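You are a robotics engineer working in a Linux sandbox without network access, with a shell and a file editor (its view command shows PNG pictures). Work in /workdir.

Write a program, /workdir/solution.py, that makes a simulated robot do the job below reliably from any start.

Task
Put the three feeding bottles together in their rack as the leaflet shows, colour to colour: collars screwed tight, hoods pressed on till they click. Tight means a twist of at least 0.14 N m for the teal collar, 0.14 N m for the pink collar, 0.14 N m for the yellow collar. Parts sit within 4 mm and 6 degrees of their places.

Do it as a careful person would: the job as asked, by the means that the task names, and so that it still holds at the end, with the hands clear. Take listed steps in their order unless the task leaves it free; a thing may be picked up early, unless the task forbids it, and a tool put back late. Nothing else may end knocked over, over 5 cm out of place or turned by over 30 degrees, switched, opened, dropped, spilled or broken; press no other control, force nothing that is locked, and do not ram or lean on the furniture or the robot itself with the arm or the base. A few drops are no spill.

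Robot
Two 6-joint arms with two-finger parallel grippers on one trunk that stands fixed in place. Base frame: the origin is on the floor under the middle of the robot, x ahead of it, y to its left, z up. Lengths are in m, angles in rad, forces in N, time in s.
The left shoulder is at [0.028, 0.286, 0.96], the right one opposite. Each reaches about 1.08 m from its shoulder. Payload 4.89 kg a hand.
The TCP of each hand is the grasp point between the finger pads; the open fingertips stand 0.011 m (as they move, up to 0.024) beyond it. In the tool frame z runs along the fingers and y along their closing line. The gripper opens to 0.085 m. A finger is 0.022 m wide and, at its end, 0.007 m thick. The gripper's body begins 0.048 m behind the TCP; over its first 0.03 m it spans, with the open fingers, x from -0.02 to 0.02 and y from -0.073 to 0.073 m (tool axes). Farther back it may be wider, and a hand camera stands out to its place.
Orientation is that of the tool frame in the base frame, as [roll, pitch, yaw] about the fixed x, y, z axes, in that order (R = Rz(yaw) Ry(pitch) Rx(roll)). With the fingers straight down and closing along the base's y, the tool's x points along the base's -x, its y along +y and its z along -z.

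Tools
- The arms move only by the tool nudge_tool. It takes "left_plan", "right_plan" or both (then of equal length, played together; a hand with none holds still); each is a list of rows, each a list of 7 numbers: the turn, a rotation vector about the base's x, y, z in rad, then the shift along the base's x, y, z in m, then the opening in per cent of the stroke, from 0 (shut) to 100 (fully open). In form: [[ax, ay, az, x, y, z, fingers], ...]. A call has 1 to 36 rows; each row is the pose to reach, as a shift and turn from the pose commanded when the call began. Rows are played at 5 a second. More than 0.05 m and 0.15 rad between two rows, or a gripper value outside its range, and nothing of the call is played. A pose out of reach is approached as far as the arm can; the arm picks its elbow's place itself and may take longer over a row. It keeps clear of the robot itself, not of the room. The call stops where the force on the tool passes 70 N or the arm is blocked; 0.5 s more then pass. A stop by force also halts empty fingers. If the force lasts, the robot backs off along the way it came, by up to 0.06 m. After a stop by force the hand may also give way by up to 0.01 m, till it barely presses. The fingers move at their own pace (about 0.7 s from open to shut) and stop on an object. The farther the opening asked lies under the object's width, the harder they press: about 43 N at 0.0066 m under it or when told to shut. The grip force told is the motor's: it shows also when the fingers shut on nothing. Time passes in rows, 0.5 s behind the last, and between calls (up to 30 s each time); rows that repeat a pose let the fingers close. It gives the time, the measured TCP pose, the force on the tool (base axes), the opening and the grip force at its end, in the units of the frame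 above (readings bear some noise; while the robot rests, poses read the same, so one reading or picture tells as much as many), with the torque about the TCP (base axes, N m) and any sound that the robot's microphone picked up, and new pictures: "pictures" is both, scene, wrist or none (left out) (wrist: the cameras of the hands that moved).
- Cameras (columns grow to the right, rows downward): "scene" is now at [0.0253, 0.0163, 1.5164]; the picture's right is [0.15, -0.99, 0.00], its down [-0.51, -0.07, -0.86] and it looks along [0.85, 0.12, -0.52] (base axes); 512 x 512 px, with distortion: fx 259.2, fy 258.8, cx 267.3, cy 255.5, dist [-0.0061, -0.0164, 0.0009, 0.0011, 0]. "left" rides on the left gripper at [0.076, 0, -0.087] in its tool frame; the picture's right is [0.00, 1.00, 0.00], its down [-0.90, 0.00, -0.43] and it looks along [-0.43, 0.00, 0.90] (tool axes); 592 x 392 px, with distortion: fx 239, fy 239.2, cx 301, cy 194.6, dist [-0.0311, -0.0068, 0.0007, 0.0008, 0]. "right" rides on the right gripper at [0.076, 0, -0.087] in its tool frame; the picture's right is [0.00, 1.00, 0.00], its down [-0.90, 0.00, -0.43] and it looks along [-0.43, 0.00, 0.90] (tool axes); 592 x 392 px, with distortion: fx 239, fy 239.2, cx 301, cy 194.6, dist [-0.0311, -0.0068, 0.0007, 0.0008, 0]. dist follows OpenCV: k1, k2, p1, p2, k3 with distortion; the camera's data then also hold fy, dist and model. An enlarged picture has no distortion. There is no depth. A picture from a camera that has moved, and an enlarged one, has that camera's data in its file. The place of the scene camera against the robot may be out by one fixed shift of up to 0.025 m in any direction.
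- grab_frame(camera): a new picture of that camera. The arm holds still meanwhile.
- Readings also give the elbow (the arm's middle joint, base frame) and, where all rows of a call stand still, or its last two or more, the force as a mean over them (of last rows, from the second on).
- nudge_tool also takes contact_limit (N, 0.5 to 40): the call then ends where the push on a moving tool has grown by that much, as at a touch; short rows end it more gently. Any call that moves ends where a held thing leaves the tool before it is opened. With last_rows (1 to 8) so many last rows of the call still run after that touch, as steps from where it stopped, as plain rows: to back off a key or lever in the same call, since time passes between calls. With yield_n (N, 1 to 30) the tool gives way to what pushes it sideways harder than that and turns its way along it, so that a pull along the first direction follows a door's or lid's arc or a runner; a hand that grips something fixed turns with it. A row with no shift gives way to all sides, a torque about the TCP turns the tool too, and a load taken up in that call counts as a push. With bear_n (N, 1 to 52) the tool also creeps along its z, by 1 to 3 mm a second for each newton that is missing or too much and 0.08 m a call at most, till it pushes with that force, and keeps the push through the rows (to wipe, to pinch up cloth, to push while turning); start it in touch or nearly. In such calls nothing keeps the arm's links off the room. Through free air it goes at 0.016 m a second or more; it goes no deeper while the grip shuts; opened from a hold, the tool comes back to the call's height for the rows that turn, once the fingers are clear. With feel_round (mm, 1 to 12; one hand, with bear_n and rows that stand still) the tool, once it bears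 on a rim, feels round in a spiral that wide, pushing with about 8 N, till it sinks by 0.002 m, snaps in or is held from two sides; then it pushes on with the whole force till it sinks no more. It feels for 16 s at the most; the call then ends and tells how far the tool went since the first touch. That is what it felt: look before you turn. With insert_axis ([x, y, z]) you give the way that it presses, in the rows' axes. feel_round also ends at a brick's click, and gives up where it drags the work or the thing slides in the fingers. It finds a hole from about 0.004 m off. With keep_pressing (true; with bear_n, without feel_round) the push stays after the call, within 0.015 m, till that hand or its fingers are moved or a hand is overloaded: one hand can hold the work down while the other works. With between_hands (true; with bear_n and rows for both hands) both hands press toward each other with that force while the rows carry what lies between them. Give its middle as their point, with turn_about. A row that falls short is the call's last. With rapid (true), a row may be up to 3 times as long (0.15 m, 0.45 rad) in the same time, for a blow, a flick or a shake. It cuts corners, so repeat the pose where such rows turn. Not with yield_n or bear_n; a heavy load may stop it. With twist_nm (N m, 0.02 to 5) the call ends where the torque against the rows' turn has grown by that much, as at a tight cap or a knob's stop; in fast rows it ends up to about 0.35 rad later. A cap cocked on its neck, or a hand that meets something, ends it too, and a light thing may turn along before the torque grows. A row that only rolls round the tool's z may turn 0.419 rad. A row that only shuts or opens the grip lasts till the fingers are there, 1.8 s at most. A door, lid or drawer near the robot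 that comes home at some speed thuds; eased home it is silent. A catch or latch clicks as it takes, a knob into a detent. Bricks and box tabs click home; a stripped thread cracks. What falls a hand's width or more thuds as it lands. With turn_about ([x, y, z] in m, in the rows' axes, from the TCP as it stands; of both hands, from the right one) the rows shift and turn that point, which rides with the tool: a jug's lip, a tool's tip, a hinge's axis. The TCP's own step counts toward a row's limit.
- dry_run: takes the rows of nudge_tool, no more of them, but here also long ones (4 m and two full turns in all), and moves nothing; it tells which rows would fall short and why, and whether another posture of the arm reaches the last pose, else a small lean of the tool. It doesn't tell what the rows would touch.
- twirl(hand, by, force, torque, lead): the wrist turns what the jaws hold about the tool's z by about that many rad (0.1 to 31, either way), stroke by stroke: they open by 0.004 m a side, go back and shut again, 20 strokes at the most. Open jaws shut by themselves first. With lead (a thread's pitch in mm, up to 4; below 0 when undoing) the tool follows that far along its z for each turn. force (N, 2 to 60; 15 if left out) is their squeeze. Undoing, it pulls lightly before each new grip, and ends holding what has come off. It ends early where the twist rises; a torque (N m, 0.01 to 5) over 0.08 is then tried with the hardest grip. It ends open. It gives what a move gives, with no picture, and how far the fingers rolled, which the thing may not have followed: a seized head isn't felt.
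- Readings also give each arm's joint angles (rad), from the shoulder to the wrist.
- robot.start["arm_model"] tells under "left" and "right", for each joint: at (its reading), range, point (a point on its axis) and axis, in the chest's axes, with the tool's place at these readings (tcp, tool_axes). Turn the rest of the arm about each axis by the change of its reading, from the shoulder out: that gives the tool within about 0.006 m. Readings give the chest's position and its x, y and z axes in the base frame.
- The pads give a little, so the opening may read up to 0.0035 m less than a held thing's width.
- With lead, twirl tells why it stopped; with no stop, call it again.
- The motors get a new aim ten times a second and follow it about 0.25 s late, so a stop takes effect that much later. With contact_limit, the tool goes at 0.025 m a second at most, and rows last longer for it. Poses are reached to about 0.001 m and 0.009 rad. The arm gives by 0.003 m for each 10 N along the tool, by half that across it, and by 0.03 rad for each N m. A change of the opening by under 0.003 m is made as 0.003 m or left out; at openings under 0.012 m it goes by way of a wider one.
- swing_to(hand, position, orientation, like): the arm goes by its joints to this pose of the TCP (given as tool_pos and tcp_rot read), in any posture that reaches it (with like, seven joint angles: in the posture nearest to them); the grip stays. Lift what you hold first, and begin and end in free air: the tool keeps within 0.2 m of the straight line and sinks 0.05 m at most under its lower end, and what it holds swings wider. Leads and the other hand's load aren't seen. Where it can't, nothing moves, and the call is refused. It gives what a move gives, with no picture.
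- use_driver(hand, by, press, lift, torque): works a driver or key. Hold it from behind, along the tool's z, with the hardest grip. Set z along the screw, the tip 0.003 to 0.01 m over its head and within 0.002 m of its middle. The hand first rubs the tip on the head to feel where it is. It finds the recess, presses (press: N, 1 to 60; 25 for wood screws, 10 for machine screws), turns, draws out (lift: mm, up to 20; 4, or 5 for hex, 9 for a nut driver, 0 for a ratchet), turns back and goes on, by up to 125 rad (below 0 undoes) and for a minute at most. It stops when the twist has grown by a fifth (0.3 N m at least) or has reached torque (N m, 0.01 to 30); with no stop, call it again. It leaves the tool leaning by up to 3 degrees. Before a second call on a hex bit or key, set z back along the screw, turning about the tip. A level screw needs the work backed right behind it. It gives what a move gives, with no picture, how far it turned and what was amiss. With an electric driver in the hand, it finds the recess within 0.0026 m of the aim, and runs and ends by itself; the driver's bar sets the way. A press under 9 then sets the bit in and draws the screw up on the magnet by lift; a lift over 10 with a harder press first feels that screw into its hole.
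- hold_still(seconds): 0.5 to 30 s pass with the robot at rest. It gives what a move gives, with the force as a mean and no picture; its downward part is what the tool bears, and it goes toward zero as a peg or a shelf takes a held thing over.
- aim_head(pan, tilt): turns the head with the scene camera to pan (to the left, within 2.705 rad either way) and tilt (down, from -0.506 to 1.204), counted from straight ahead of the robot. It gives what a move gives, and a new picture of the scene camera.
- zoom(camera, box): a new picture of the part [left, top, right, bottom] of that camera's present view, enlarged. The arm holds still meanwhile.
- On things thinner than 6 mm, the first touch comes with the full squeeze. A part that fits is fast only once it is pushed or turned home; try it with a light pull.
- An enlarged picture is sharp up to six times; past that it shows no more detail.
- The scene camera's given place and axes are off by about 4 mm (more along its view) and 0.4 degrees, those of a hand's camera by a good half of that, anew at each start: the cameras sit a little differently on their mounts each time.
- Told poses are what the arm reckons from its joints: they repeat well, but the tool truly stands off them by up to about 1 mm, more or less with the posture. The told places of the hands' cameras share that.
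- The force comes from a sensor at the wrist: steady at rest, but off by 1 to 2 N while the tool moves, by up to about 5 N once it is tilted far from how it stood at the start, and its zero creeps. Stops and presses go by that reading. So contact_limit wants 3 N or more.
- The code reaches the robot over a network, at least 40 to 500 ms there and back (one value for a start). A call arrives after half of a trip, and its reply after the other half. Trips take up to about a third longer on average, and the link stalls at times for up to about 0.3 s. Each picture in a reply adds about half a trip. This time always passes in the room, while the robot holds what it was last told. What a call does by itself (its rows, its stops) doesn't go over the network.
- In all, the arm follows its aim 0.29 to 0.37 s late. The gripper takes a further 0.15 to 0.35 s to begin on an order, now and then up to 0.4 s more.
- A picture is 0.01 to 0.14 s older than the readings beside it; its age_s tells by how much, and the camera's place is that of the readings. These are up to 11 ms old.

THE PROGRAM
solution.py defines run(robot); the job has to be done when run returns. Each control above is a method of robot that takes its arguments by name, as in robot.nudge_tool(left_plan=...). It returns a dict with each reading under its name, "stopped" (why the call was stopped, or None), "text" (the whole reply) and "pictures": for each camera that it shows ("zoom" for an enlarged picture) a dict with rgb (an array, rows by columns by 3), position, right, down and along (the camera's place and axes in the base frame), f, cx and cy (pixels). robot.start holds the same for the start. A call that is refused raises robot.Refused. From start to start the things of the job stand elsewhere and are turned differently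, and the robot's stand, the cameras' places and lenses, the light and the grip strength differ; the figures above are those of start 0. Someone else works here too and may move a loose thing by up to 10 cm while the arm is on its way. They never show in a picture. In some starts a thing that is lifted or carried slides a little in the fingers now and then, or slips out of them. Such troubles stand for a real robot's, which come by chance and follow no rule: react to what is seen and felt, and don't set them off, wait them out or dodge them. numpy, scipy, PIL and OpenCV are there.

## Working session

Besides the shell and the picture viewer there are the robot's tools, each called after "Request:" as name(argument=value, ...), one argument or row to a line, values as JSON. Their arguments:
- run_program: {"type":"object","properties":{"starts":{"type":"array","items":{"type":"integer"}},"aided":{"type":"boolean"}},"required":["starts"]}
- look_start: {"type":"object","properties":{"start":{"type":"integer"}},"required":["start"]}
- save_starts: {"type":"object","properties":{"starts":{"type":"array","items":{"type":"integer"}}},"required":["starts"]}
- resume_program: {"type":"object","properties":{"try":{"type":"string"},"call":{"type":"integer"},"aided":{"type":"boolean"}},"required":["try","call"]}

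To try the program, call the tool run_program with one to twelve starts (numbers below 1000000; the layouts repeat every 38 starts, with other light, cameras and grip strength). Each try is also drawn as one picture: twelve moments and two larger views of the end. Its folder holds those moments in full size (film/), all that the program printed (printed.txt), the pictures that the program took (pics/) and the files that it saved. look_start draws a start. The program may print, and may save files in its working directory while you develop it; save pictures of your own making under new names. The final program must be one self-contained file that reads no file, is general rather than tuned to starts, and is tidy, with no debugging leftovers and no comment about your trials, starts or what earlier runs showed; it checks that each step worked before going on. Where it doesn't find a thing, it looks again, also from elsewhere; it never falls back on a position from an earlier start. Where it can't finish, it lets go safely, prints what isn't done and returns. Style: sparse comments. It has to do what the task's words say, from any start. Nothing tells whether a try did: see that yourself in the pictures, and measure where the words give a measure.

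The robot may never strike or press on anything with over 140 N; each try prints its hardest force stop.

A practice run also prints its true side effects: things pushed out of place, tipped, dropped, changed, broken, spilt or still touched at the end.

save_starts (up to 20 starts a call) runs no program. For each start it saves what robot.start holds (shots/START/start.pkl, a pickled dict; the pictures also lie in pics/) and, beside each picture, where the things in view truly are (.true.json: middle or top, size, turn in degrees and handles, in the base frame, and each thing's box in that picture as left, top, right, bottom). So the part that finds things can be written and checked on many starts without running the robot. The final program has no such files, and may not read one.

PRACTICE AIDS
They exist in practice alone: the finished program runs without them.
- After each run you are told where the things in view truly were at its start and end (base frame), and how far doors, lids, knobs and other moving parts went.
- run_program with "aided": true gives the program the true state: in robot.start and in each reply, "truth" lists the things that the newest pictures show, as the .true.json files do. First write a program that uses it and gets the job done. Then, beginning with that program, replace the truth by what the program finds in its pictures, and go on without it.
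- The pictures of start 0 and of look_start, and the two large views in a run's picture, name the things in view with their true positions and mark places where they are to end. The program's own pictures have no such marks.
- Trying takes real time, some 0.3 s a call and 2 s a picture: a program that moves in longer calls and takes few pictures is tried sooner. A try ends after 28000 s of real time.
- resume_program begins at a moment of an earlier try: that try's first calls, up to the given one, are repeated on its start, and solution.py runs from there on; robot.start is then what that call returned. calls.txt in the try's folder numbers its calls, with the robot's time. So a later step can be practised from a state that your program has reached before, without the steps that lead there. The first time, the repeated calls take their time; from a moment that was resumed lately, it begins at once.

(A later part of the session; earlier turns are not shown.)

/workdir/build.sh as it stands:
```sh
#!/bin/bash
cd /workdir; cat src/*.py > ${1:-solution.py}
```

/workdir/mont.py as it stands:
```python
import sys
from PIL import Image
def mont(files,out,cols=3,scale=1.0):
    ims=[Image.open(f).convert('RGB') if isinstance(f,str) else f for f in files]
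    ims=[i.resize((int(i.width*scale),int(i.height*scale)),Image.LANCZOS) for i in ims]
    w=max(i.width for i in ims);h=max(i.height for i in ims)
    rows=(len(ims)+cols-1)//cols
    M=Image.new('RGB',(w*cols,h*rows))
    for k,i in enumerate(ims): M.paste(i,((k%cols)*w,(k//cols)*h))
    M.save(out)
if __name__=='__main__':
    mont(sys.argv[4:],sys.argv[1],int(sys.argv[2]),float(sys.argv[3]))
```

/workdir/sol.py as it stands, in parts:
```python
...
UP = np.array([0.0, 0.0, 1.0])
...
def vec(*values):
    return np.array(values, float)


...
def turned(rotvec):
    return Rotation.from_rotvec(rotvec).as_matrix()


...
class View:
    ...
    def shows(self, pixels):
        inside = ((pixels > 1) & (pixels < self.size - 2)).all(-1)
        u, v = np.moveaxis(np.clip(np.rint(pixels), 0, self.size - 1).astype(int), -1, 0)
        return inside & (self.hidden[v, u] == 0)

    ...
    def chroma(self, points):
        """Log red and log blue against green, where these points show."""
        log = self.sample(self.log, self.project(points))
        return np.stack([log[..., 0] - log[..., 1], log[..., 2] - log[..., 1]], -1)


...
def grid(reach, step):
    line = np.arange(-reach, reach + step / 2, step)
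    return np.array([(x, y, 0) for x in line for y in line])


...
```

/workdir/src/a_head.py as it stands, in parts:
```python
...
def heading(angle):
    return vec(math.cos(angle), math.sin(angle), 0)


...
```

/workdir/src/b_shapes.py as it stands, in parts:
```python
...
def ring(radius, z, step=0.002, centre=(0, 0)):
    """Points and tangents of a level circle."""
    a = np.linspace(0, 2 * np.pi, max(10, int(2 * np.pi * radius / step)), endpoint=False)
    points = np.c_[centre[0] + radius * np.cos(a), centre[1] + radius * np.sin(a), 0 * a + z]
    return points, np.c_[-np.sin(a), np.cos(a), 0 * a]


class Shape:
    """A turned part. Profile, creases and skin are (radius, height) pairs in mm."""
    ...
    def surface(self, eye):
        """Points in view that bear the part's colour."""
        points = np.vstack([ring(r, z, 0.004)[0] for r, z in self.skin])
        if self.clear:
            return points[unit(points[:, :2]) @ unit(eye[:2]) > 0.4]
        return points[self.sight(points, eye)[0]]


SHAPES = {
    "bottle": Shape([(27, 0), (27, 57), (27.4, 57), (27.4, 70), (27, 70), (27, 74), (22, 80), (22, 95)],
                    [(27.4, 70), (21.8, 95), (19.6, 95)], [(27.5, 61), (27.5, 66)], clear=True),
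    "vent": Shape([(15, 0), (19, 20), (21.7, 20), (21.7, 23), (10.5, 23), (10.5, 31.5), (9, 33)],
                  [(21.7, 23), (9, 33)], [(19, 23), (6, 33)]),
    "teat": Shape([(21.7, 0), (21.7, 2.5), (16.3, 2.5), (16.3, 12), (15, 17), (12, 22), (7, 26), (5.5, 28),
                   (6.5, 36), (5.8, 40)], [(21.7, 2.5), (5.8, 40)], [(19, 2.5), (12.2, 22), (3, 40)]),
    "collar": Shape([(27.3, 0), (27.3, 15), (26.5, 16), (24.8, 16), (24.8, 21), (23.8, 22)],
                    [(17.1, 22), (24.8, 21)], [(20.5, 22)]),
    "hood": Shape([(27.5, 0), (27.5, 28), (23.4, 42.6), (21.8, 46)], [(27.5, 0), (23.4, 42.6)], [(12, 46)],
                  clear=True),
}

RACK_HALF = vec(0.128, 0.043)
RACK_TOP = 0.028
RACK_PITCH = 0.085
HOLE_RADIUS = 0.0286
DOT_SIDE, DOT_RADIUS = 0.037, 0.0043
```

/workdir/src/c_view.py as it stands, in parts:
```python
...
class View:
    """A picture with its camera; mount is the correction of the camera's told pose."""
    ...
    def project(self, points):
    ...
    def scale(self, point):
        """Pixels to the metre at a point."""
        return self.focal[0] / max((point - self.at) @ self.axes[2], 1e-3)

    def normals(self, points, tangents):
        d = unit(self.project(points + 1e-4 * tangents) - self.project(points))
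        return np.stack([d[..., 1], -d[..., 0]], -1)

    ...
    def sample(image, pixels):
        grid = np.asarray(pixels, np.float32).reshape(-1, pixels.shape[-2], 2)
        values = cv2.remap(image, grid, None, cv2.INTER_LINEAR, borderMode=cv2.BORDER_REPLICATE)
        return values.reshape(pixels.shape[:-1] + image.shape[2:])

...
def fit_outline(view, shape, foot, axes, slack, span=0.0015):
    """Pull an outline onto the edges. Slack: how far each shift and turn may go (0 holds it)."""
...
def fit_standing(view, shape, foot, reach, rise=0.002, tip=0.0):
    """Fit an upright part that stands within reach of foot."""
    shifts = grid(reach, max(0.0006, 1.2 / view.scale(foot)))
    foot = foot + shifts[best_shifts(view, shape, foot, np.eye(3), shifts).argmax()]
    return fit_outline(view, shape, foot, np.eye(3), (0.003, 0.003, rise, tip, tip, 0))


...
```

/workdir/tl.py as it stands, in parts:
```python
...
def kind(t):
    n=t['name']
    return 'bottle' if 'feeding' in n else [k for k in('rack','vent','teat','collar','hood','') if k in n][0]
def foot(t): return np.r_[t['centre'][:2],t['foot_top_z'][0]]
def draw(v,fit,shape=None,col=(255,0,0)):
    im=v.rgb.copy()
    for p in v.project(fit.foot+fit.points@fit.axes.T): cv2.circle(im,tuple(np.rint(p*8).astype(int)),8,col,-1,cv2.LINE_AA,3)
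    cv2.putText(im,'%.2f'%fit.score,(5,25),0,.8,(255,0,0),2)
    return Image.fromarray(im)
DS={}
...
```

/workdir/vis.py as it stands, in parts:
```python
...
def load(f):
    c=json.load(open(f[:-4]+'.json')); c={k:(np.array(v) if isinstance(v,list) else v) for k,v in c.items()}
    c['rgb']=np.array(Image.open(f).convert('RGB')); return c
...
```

```bash
cd /workdir
cat > /tmp/prof.py <<'E'
import sys; sys.path.insert(0,'/workdir')
from tl import *
import time
M=pickle.load(open('data/mounts.pkl','rb'))
good={(s,h) for s,h in M}-{(38,'left'),(67,'right'),(75,'right')}
K=sys.argv[1]
V=[(View(p['pic'],M[s,p['hand']]),foot(p['thing']),p['tag']) for s,D in DS.items() for p in D['pics'] if p.get('thing') and kind(p['thing'])==K and (s,p['hand']) in good]
print(len(V))
def mk(x):
    if K=='hood':
        r0,r1,z1,r2,z2=x; return Shape([(r0,0),(r1,z1),(r2,z2)],[(r0,0),(r2,z2)],[(12,z2)],clear=True)
    if K=='teat':
        rf,zf,rd,z1,r2,z2,r3,z3,rn,rt,zt,r9,z9=x
        return Shape([(rf,0),(rf,zf),(rd,zf),(rd,z1),(r2,z2),(r3,z3),(rn,z3+2.1),(rt,zt),(r9,z9)],[(rf,zf),(r9,z9)],[(19,2.5)])
    if K=='vent':
        rf,za,zb,rk,zk,rt,zt=x
        return Shape([(15,0),(19,za),(rf,za),(rf,zb),(rk,zb),(rk,zk),(rt,zt)],[(rf,zb),(rt,zt)],[(19,23)])
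    if K=='collar':
        r0,z1,r2,z2,rs,zs,rt,zt,ri=x
        return Shape([(r0,0),(r0,z1),(r2,z2),(rs,z2),(rs,zs),(rt,zt)],[(ri,zt),(rs,zs)],[(20,22)])
X0=dict(hood=[27.3,26.3,27,22.7,42],teat=[21.7,2.5,16.3,12,14.5,18,7,25,5.5,6.5,35.5,5.5,38.8],vent=[21.7,20,23,10.5,31.5,9,33],collar=[27.3,15,26.5,16,24.8,21,23.8,22,17.1])[K]
x=np.array(X0,float)
F=[fit_standing(v,mk(x),f,.004,rise=.0007).foot for v,f,_ in V]
def cost(x,show=False):
    S=mk(x); out=[]
    for i,(v,f,tag) in enumerate(V):
        ft=fit_outline(v,S,np.r_[F[i][:2],f[2]],np.eye(3),(.003,.003,.0007,0,0,0))
        miss=np.abs(((v.project(ft.foot+ft.points)-ft.pixels)*ft.normals).sum(1))/v.scale(f)
        out.append((ft.weights*np.exp(-(miss/.00025)**2)).mean())
        if show: F[i]=ft.foot; print(tag,np.round((ft.foot-f)*1e3,1),round(ft.score,2),end='; ') if show>1 else 0
    return np.mean(out)
best=cost(x,1)
for st in (.8,.8,.4,.4,.2,.2):
    for i in range(len(x)):
        for d in (st,-st):
            y=x.copy(); y[i]+=d; c=cost(y)
            if c>best+.0005: x,best=y,c; break
    best=cost(x,1); print(K,np.round(x,1),round(best,3),flush=True)
cost(x,2)
E
(timeout 550 python3 /tmp/prof.py hood; echo; timeout 300 python3 /tmp/prof.py vent) > /tmp/p1.txt 2>&1 &
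(timeout 280 python3 /tmp/prof.py teat; echo; timeout 280 python3 /tmp/prof.py collar) > /tmp/p2.txt 2>&1; wait; cat /tmp/p1.txt /tmp/p2.txt
```

```text
20
hood [27.3 26.3 27.  22.7 42. ] 0.276
hood [27.3 26.3 27.  22.7 42. ] 0.276
hood [27.3 26.3 27.4 22.7 42. ] 0.277
hood [27.3 26.3 27.4 22.7 42. ] 0.277
hood [27.3 26.3 27.4 22.9 41.8] 0.308
hood [27.1 26.5 27.2 22.9 41.8] 0.34
far [ 0.2  0.2 -0.1] 0.69; far [-0.3  0.3  0.2] 0.69; far [-0.5  0.6  0.3] 0.69; close [0.3 0.9 0.2] 0.68; close [0.3 1.1 0.3] 0.67; far [-0.6  1.   0.1] 0.68; far [-1.2  0.9  0.2] 0.68; far [-1.8  0.6  0.2] 0.72; close [-0.7  1.2 -0.5] 0.69; close [-1.1  0.9 -0.7] 0.67; far [-1.3  0.  -0. ] 0.73; far [-1.3  0.1 -0.1] 0.74; far [-1.3  0.3  0.2] 0.72; close [-0.6  0.3  0. ] 0.68; close [-0.7  0.  -0.3] 0.68; far [-1.2  0.7  0. ] 0.69; far [-1.2  0.8  0.1] 0.69; far [-1.1  1.   0.1] 0.72; close [-1.1  0.6 -0.2] 0.66; close [-1.4  0.7 -0.1] 0.67; 
25
vent [21.7 20.8 22.2 10.5 31.5  9.  33. ] 0.566
vent [21.7 21.6 22.2 10.5 31.5  9.  33. ] 0.59
vent [21.7 22.  22.2 10.5 31.5  9.  32.6] 0.66
vent [21.7 22.  22.2 10.5 31.5  9.  32.6] 0.66
vent [21.7 22.  22.2 10.5 31.5  9.  32.8] 0.67
vent [21.7 22.  22.2 10.5 31.5  9.  32.8] 0.67
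far [-2.   2.3 -0.6] 0.95; cal [-1.8  1.8 -0.7] 0.98; cal [-1.6  1.6 -0.7] 0.97; cal [-1.6  1.9 -0.6] 0.96; cal [-1.7  1.7 -1.3] 0.97; far [-2.7  0.3 -0.7] 0.97; cal [-2.3  0.1 -0.9] 0.97; cal [-2.1 -0.1 -1. ] 0.97; cal [-2.1  0.2 -0.7] 0.97; cal [-2.3 -0.1 -1.4] 0.96; far [-1.5  1.1 -0.4] 0.94; cal [-1.6  0.6 -0.4] 0.95; cal [-1.1  0.6 -0.4] 0.93; cal [-1.2  0.5 -0.4] 0.94; cal [-1.1  0.6 -0.7] 0.93; far [ 1.7 -1.4 -0.3] 0.97; cal [ 1.2 -1.   0.3] 0.97; cal [ 1.3 -1.1  0.3] 0.95; cal [ 1.3 -0.9  0.5] 0.93; cal [ 1.5 -1.1 -0.3] 0.94; far [-0.9  1.3 -0.3] 0.93; cal [ 0.3  0.2 -0.7] 0.97; cal [ 0.4  0.  -0.8] 0.97; cal [ 0.4  0.5 -0.8] 0.97; cal [ 0.2  0.3 -1.2] 0.96; 18
teat [21.7  1.7 17.1 12.  14.5 18.   7.  25.   5.5  5.7 35.5  4.7 39.6] 0.388
teat [21.7  0.9 16.3 12.  14.5 17.2  7.  25.   6.3  5.7 35.5  3.9 40.4] 0.443
teat [21.7  0.5 16.3 12.4 14.9 17.2  7.  25.   6.3  5.3 35.9  3.5 40.4] 0.505
teat [21.7  0.5 15.9 12.4 14.9 17.2  7.  25.   6.7  5.3 35.9  3.1 40. ] 0.513
teat [21.7  0.3 16.1 12.4 14.9 17.2  7.  25.   6.7  5.3 35.9  2.9 40. ] 0.576
teat [21.7  0.3 16.1 12.4 14.9 17.2  7.  25.   6.9  5.3 35.9  2.7 40.2] 0.58
far [ 1.1  0.9 -0.3] 0.93; far [ 1.4  0.4 -0.3] 0.93; far [-0.3  2.2  0. ] 0.74; far [-1.   2.8 -0.2] 0.92; far [-3.3  0.8 -0.2] 0.92; close [-1.2  1.7  0.3] 0.86; far [-1.5  0.6 -0. ] 0.73; far [-0.9  1.4 -0.3] 0.87; far [-2.8 -0.1 -0.3] 0.93; close [-2.6  1.8 -0.1] 0.8; far [-1.   1.3 -0. ] 0.75; far [-1.5  0.7  0. ] 0.73; far [-2.1 -0.2 -0.3] 0.9; close [-1.   0.4  0.7] 0.85; far [ 1.3 -3.1 -0.1] 0.87; close [ 2.  -1.6  0.8] 0.87; far [ 1.2 -1.3 -0.2] 0.95; close [ 1.7 -0.8  0.5] 0.88; 
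20
collar [27.3 15.  26.5 16.8 25.6 20.2 23.8 22.  17.1] 0.361
collar [27.3 15.  26.5 17.6 25.6 20.2 23.8 22.  17.1] 0.37
collar [27.3 15.4 26.5 17.6 25.6 20.2 23.8 22.4 17.1] 0.411
collar [27.3 15.8 26.5 17.6 25.6 19.8 23.8 22.4 17.1] 0.432
collar [27.3 15.6 26.5 17.6 25.6 19.8 23.8 22.4 17.1] 0.433
collar [27.3 15.6 26.5 17.6 25.6 19.8 23.8 22.4 17.1] 0.433
far [-0.3  0.7  0.2] 0.8; cal [0.2 1.6 0.4] 0.84; cal [0.1 1.6 0.4] 0.79; cal [0.1 1.4 0.5] 0.78; cal [0.3 1.6 0.4] 0.83; far [-1.4  1.5  0.3] 0.71; cal [-1.   1.2  0.5] 0.84; cal [-1.2  1.2  0.2] 0.79; cal [-1.2  1.3  0.1] 0.8; cal [-0.9  1.3 -0. ] 0.8; far [-0.9  0.2  0.1] 0.81; cal [-0.7 -0.   0.3] 0.84; cal [-0.8  0.3  0.1] 0.85; cal [-0.7 -0.1  0.1] 0.82; cal [-0.4  0.2 -0.1] 0.82; far [-0.8  0.8  0.1] 0.82; cal [-0.8  0.7  0.3] 0.83; cal [-1.1  0.7  0.1] 0.82; cal [-1.   0.7  0. ] 0.8; cal [-0.8  0.8  0.1] 0.82; 
```

```bash
cd /workdir && python3 - <<'E'
import re
s=open('src/b_shapes.py').read()
i=s.index('    "vent": Shape'); j=s.index('RACK_HALF')
s=s[:i]+'''    "vent": Shape([(15, 0), (19, 20.5), (21.7, 20.5), (21.7, 22.3), (10.5, 22.3), (10.5, 31.5), (9, 32.8)],
                  [(21.7, 22.3), (9, 32.8)], [(19, 22.3), (6, 32.8)]),
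    "teat": Shape([(21.7, 0), (21.7, 1.8), (16.2, 1.8), (16.1, 12.4), (14.9, 17.2), (11.5, 21.5), (6, 25.5),
                   (6, 35.5), (2.8, 40)], [(21.7, 1.8)], [(19, 1.8), (12, 21.5), (2, 40)]),
    "collar": Shape([(27.3, 0), (27.3, 15.6), (26.5, 16.8), (25, 16.8), (25, 20.4), (23.8, 22.2)],
                    [(17.1, 22.2), (23.8, 22.2)], [(20.5, 22.2)]),
    "hood": Shape([(27.2, 0), (26.5, 27.2), (22.9, 41.8)], [(27.2, 0), (22.9, 41.8)], [(12, 42)], clear=True),
}

'''+s[j:]
open('src/b_shapes.py','w').write(s)
E
./build.sh sol.py; python3 - <<'E'
from tl import *
M=pickle.load(open('data/mounts.pkl','rb'))
ims=[]
for s in (41,66):
    seen=set()
    for p in DS[s]['pics'][::-1]:
        if p['tag'] in('close','cal') and kind(p['thing']) not in seen:
            seen.add(kind(p['thing']))
            t=p['thing'];v=View(p['pic'],M[s,p['hand']])
            if kind(t)=='rack': ims.append(Image.fromarray(v.rgb)); continue
            f=fit_standing(v,SHAPES[kind(t)],foot(t),.005); f.points=f.points[::2]
            ims.append(draw(v,f)); print(kind(t),np.round((f.foot-foot(t))*1e3,1))
mont(ims[:9],'v/a.png',3,1)
E
```

```text
teat [-1.4  1.8 -1. ]
vent [-1.3  1.7 -2.3]
bottle [-1.2  1.7 -1.6]
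hood [-0.8  1.  -1. ]
collar [-0.9  1.3  0.1]
teat [-1.3  0.5 -0.5]
vent [-0.9  0.6 -1.3]
bottle [-1.6  0.6 -0.5]
hood [-1.2  0.7 -0.2]
collar [-0.8  0.7  0.2]
```

View /workdir/v/a.png

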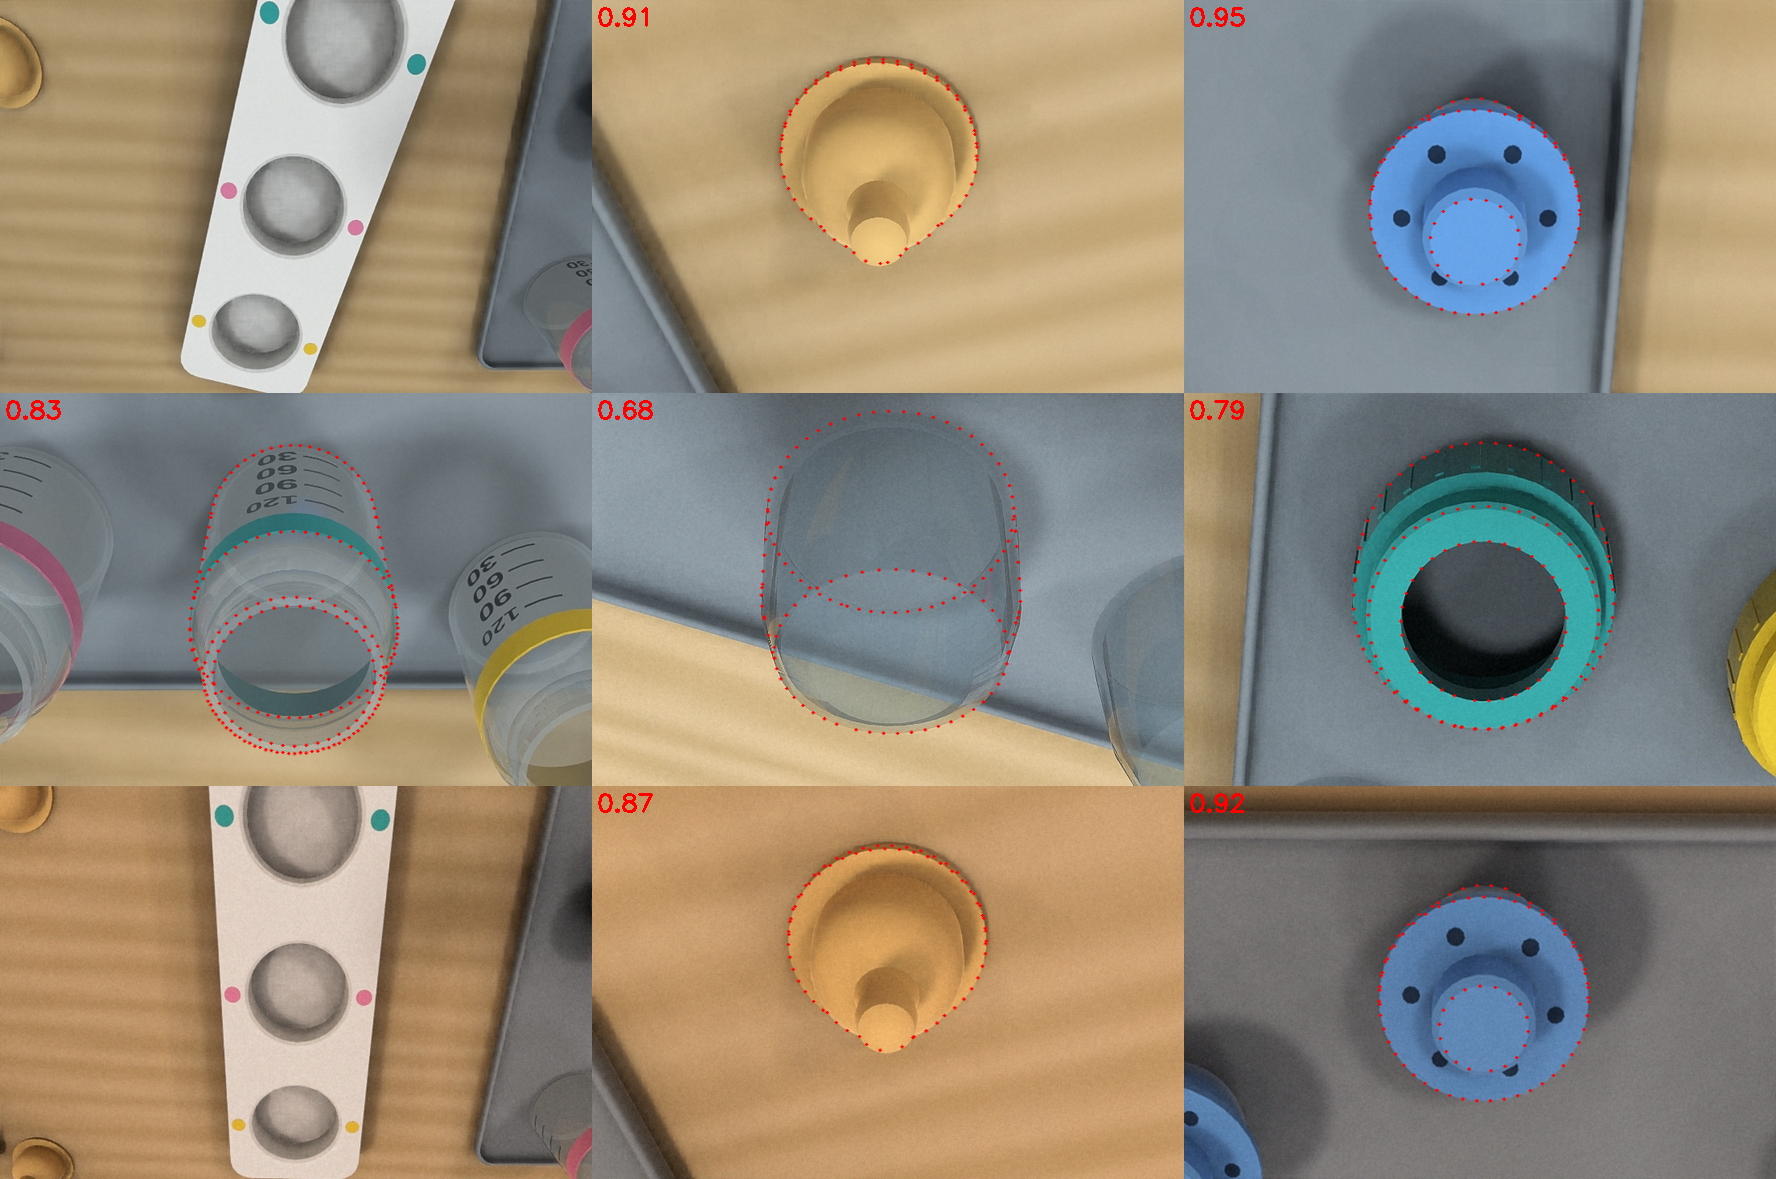

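```bash
cd /workdir && cat > /tmp/rz.py <<'E'
from tl import *
M=pickle.load(open('data/mounts.pkl','rb'))
good={(s,h) for s,h in M}-{(38,'left'),(67,'right'),(75,'right')}
def peaks(K,rr,zz,near=False):
    V=[(View(p['pic'],M[s,p['hand']]),foot(p['thing'])) for s,D in DS.items() for p in D['pics'] if p.get('thing') and kind(p['thing'])==K and (s,p['hand']) in good]
    A=np.zeros((len(rr),len(zz)))
    for v,f in V:
        F=fit_standing(v,SHAPES[K],f,.005,rise=.001).foot
        for i,r in enumerate(rr):
            for j,z in enumerate(zz):
                P,T=ring(r/1e3,z/1e3,.001);P=P+F
                n=v.normals(P,T);px=v.project(P)
                g=[v.sample(s,px) for s in v.slope]
                A[i,j]+=np.sqrt(np.linalg.norm(g[0]*n[:,:1]+g[1]*n[:,1:],axis=1)).mean()
    mx=(A==ndimage.maximum_filter(A,5))
    print(K,sorted([(round(A[i,j]/len(V),3),round(rr[i],1),round(zz[j],1)) for i,j in zip(*np.nonzero(mx))])[::-1][:3])
peaks('vent',np.arange(8,12,.2),np.arange(28,35,.25))
peaks('teat',np.arange(4,7,.2),np.arange(34,41,.25))
peaks('vent',np.arange(20.6,23,.2),np.arange(19,25,.25))
peaks('collar',np.arange(22.6,28,.2),np.arange(13,24,.3))
peaks('bottle',np.arange(18.6,24,.2),np.arange(91,98,.3))
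ims=[]
for s in (41,48,66):
    for p in DS[s]['pics']:
        if p['tag']=='far' and kind(p['thing'])=='rack':
            t=p['thing'];v=View(p['pic'],M[s,'left']);a=np.radians(t['yaw'])
            X,Y=np.meshgrid(np.arange(-140,140,.2)/1e3,np.arange(-50,50,.2)/1e3)
            P=np.array([*t['centre'][:2],.768])+X[...,None]*heading(a)+Y[...,None]*heading(a+np.pi/2)
            im=v.sample(v.rgb,v.project(P)).copy()
            for x in range(-130,131,10): im[::4,int((x+140)*5)]=(255,0,0)
            for y in range(-40,41,10): im[int((y+50)*5),::4]=(255,0,0)
            ims.append(Image.fromarray(im))
mont(ims[:2],'v/a.png',1,1)
E
python3 - <<'E'
import sys; sys.path.insert(0,'/workdir'); exec(open('/tmp/rz.py').read())
E
```

```text
vent [(np.float64(0.33), np.float64(10.6), np.float64(31.2)), (np.float64(0.211), np.float64(9.0), np.float64(33.0)), (np.float64(0.199), np.float64(9.4), np.float64(34.2))]
teat [(np.float64(0.276), np.float64(5.4), np.float64(37.2))]
vent [(np.float64(0.425), np.float64(21.6), np.float64(22.2))]
collar [(np.float64(0.378), np.float64(27.4), np.float64(15.1)), (np.float64(0.333), np.float64(24.4), np.float64(21.4)), (np.float64(0.239), np.float64(23.4), np.float64(22.3))]
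bottle [(np.float64(0.289), np.float64(19.6), np.float64(95.2)), (np.float64(0.238), np.float64(21.8), np.float64(95.2)), (np.float64(0.21), np.float64(20.4), np.float64(97.3))]
```

View /workdir/v/a.png

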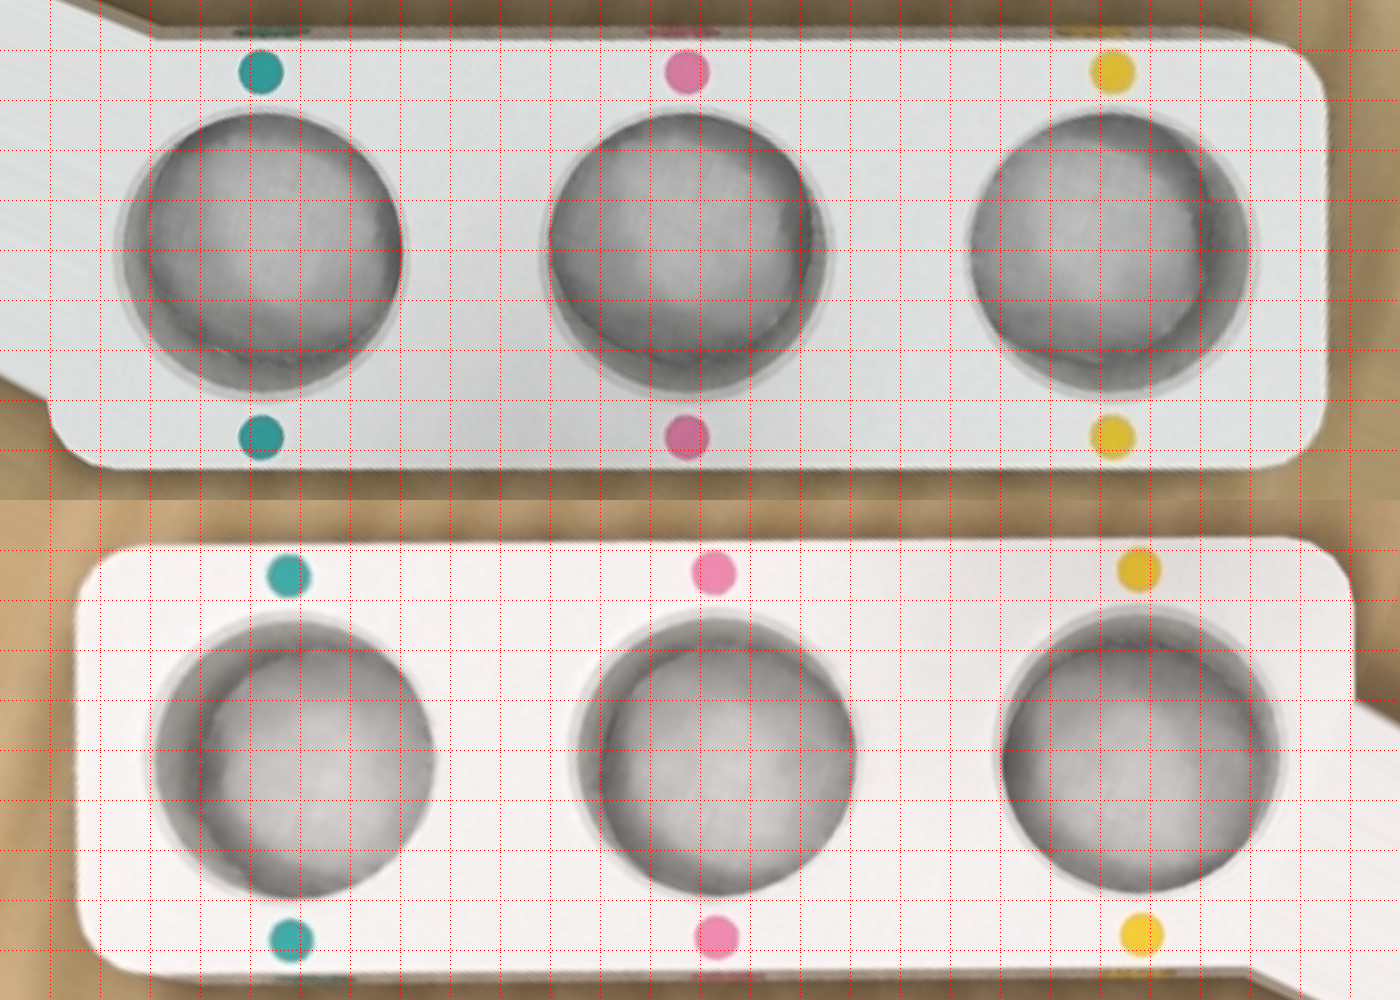

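```bash
cd /workdir && python3 - <<'E'
s=open('src/b_shapes.py').read()
i=s.index('SHAPES = {')
s=s[:i]+'''SHAPES = {
    "bottle": Shape([(27, 0), (27, 57), (27.4, 57), (27.4, 70), (27, 70), (27, 74), (22, 80), (21.8, 95)],
                    [(27.4, 70), (21.8, 95), (19.6, 95)], [(27.5, 61), (27.5, 66)], clear=True),
    "vent": Shape([(15, 0), (19, 20.5), (21.6, 20.5), (21.6, 22.5), (10.6, 22.5), (10.6, 31.5)],
                  [(21.6, 22.5), (10.6, 31.5)], [(19, 22.5), (6, 31.5)]),
    "teat": Shape([(21.7, 0), (21.7, 1.8), (16.2, 1.8), (16.1, 12.4), (14.9, 17.2), (11.5, 21.5), (6, 25.5),
                   (5.4, 37.3)], [(21.7, 1.8), (5.4, 37.3)], [(19, 1.8), (12, 21.5), (2, 37.3)]),
    "collar": Shape([(27.3, 0), (27.3, 15.3), (26.5, 16.5), (24.8, 16.5), (24.4, 21.5)],
                    [(17.1, 21.5), (24.4, 21.5)], [(20.5, 21.5)]),
    "hood": Shape([(27.2, 0), (26.5, 27.2), (22.9, 41.8)], [(27.2, 0), (22.9, 41.8)], [(12, 42)], clear=True),
}


class RackShape:
    """The rack's top face; x runs from the teal hole to the yellow one."""
    half, corner, height, pitch, floor = vec(0.128, 0.043), 0.015, 0.028, 0.085, 0.006
    holes = {"teal": -pitch, "pink": 0.0, "yellow": pitch}

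    def dots(self, colour):
        return np.array([(self.holes[colour], y, self.height) for y in (-0.0365, 0.0365)])

    def border(self, step):
        points, tangents = ring(self.corner, self.height, step)
        inner = self.half - self.corner
        points[:, :2] += np.where(points[:, :2] < 0, -inner, inner)
        pieces = [(points, tangents)]
        for axis, side in itertools.product((0, 1), (-1, 1)):
            line = np.tile(vec(0, 0, self.height), (int(2 * inner[axis] / step), 1))
            line[:, axis] = np.linspace(-inner[axis], inner[axis], len(line))
            line[:, 1 - axis] = side * self.half[1 - axis]
            pieces.append((line, np.tile(np.eye(3)[axis], (len(line), 1))))
        return tuple(np.vstack(x) for x in zip(*pieces))

    def contour(self, eye, step=0.002):
        pieces = [self.border(2 * step)]
        for colour, x in self.holes.items():
            pieces.append(ring(0.0281, self.height - 0.0015, 2 * step, (x, 0)))
            pieces += [ring(0.0045, self.height, step, dot) for dot in self.dots(colour)]
        return tuple(np.vstack(x) for x in zip(*pieces))

    def gap(self, points):
        """Level distance from the rack's side, for points in its frame."""
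        over = np.abs(points[..., :2]) - (self.half - self.corner)
        return np.linalg.norm(np.maximum(over, 0), axis=-1) + np.minimum(over.max(-1), 0) - self.corner


RACK = RackShape()

# Log red and log blue against green, less those of the table's wood.
TINTS = {"teal": (-1.0, 0.3), "pink": (0.3, 0.6), "yellow": (-0.05, -0.65), "blue": (-0.6, 0.7),
         "amber": (0.03, -0.1), "grey": (-0.22, 0.38)}
COLOURS = ("teal", "pink", "yellow")
PAINT = {"bottle": COLOURS, "vent": ("blue",), "teat": ("amber",), "collar": COLOURS, "hood": ()}


'''
open('src/b_shapes.py','w').write(s)
E
./build.sh sol.py; python3 - <<'E'
from tl import *
M=pickle.load(open('data/mounts.pkl','rb'))
CELL=.003
X,Y=np.arange(.45,1.12,CELL),np.arange(-.6,.9,CELL)
F=np.stack(np.broadcast_arrays(X[:,None],Y[None],.74),-1)
from collections import defaultdict
R=defaultdict(list)
for s,D in DS.items():
    wood={}
    for p in D['pics']:
        v=View(p['pic'],M[s,p['hand']])
        if p['tag']=='wide':
            ok=v.shows(v.project(F))&(F[...,0]<.9)&(F[...,0]>.6)
            c=v.chroma(F)[ok]; w=np.median(c[c[:,1]<np.percentile(c[:,1],50)],0); wood[p['hand']]=w; print(s,p['hand'],np.round(w,2),end=' ')
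            T=p['truth']
        elif p.get('thing'): T=[p['thing']]
        w=wood[p['hand']]
        for t in T:
            k=kind(t)
            if 'tray' in t['name']:
                R['tray'].append(np.median(v.chroma(np.array(t['centre'])+grid(.1,.01)),0)-w); continue
            if k=='rack':
                A=turned(UP*np.radians(t['yaw']))
                if p['tag']!='wide':
                  for c in COLOURS:
                    P=foot(t)+RACK.dots(c)@A.T
                    if v.shows(v.project(P)).all(): R['dot '+c].append(v.chroma(P).mean(0)-w)
                P=foot(t)+np.array([[.043,y,.028] for y in(-.03,0,.03)])@A.T
                if v.shows(v.project(P)).all(): R['rack'].append(v.chroma(P).mean(0)-w)
                continue
            P=foot(t)+SHAPES[k].surface(v.at-foot(t))
            if len(P) and v.shows(v.project(P)).all(): R[t['name']+(' W' if p['tag']=='wide' else '')].append(np.median(v.chroma(P),0)-w)
    print()
for k in sorted(R): a=np.array(R[k]); print(f'{k:26s}',len(a),np.round(np.median(a,0),2),np.round(a.min(0),2),np.round(a.max(0),2))
E
```

```text
38 right [ 0.14 -0.26] 38 left [ 0.14 -0.27] 38 left [ 0.15 -0.28] 
41 right [ 0.12 -0.24] 41 left [ 0.12 -0.25] 41 left [ 0.12 -0.24] 
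48 right [ 0.17 -0.28] 48 left [ 0.16 -0.26] 48 left [ 0.15 -0.26] 
66 right [ 0.2 -0.3] 66 left [ 0.21 -0.31] 66 left [ 0.22 -0.31] 
67 right [ 0.2  -0.33] 67 left [ 0.17 -0.29] 67 left [ 0.17 -0.3 ] 
75 right [ 0.21 -0.3 ] 75 left [ 0.18 -0.29] 75 left [ 0.18 -0.29] 
air vent                   30 [-0.51  0.57] [-0.52  0.52] [-0.48  0.57]
air vent W                 34 [-0.48  0.55] [-0.5   0.49] [-0.45  0.57]
bottle hood                30 [-0.22  0.3 ] [-0.24  0.28] [-0.19  0.31]
bottle hood W              41 [-0.22  0.3 ] [-0.24  0.21] [-0.16  0.31]
bottle teat                24 [ 0.05 -0.14] [-0.02 -0.15] [ 0.06 -0.11]
bottle teat W              40 [ 0.04 -0.1 ] [-0.03 -0.15] [ 0.06 -0.01]
dot pink                   12 [0.34 0.46] [0.24 0.41] [0.36 0.48]
dot teal                   12 [-0.95  0.24] [-0.98  0.23] [-0.73  0.25]
dot yellow                 12 [ 0.01 -0.73] [-0.04 -0.8 ] [ 0.02 -0.21]
pink collar W              15 [0.27 0.44] [0.12 0.41] [0.32 0.46]
pink feeding bottle        8 [0.25 0.39] [-0.07  0.31] [0.31 0.45]
pink feeding bottle W      12 [0.13 0.36] [-0.01  0.33] [0.28 0.4 ]
rack                       28 [-0.14  0.26] [-0.18  0.24] [-0.12  0.29]
teal collar                30 [-0.97  0.24] [-0.99  0.23] [-0.9   0.25]
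teal collar W              11 [-0.87  0.25] [-0.89  0.24] [-0.6   0.26]
teal feeding bottle        9 [-0.65  0.25] [-0.77  0.24] [-0.24  0.27]
teal feeding bottle W      12 [-0.46  0.25] [-0.71  0.23] [-0.33  0.28]
tray                       1 [-0.18  0.29] [-0.18  0.29] [-0.18  0.29]
yellow collar W            12 [-0.03 -0.54] [-0.16 -0.62] [ 0.02 -0.24]
yellow feeding bottle      1 [-0.01 -0.35] [-0.01 -0.35] [-0.01 -0.35]
yellow feeding bottle W    11 [-0.02 -0.28] [-0.08 -0.45] [0.   0.02]
```

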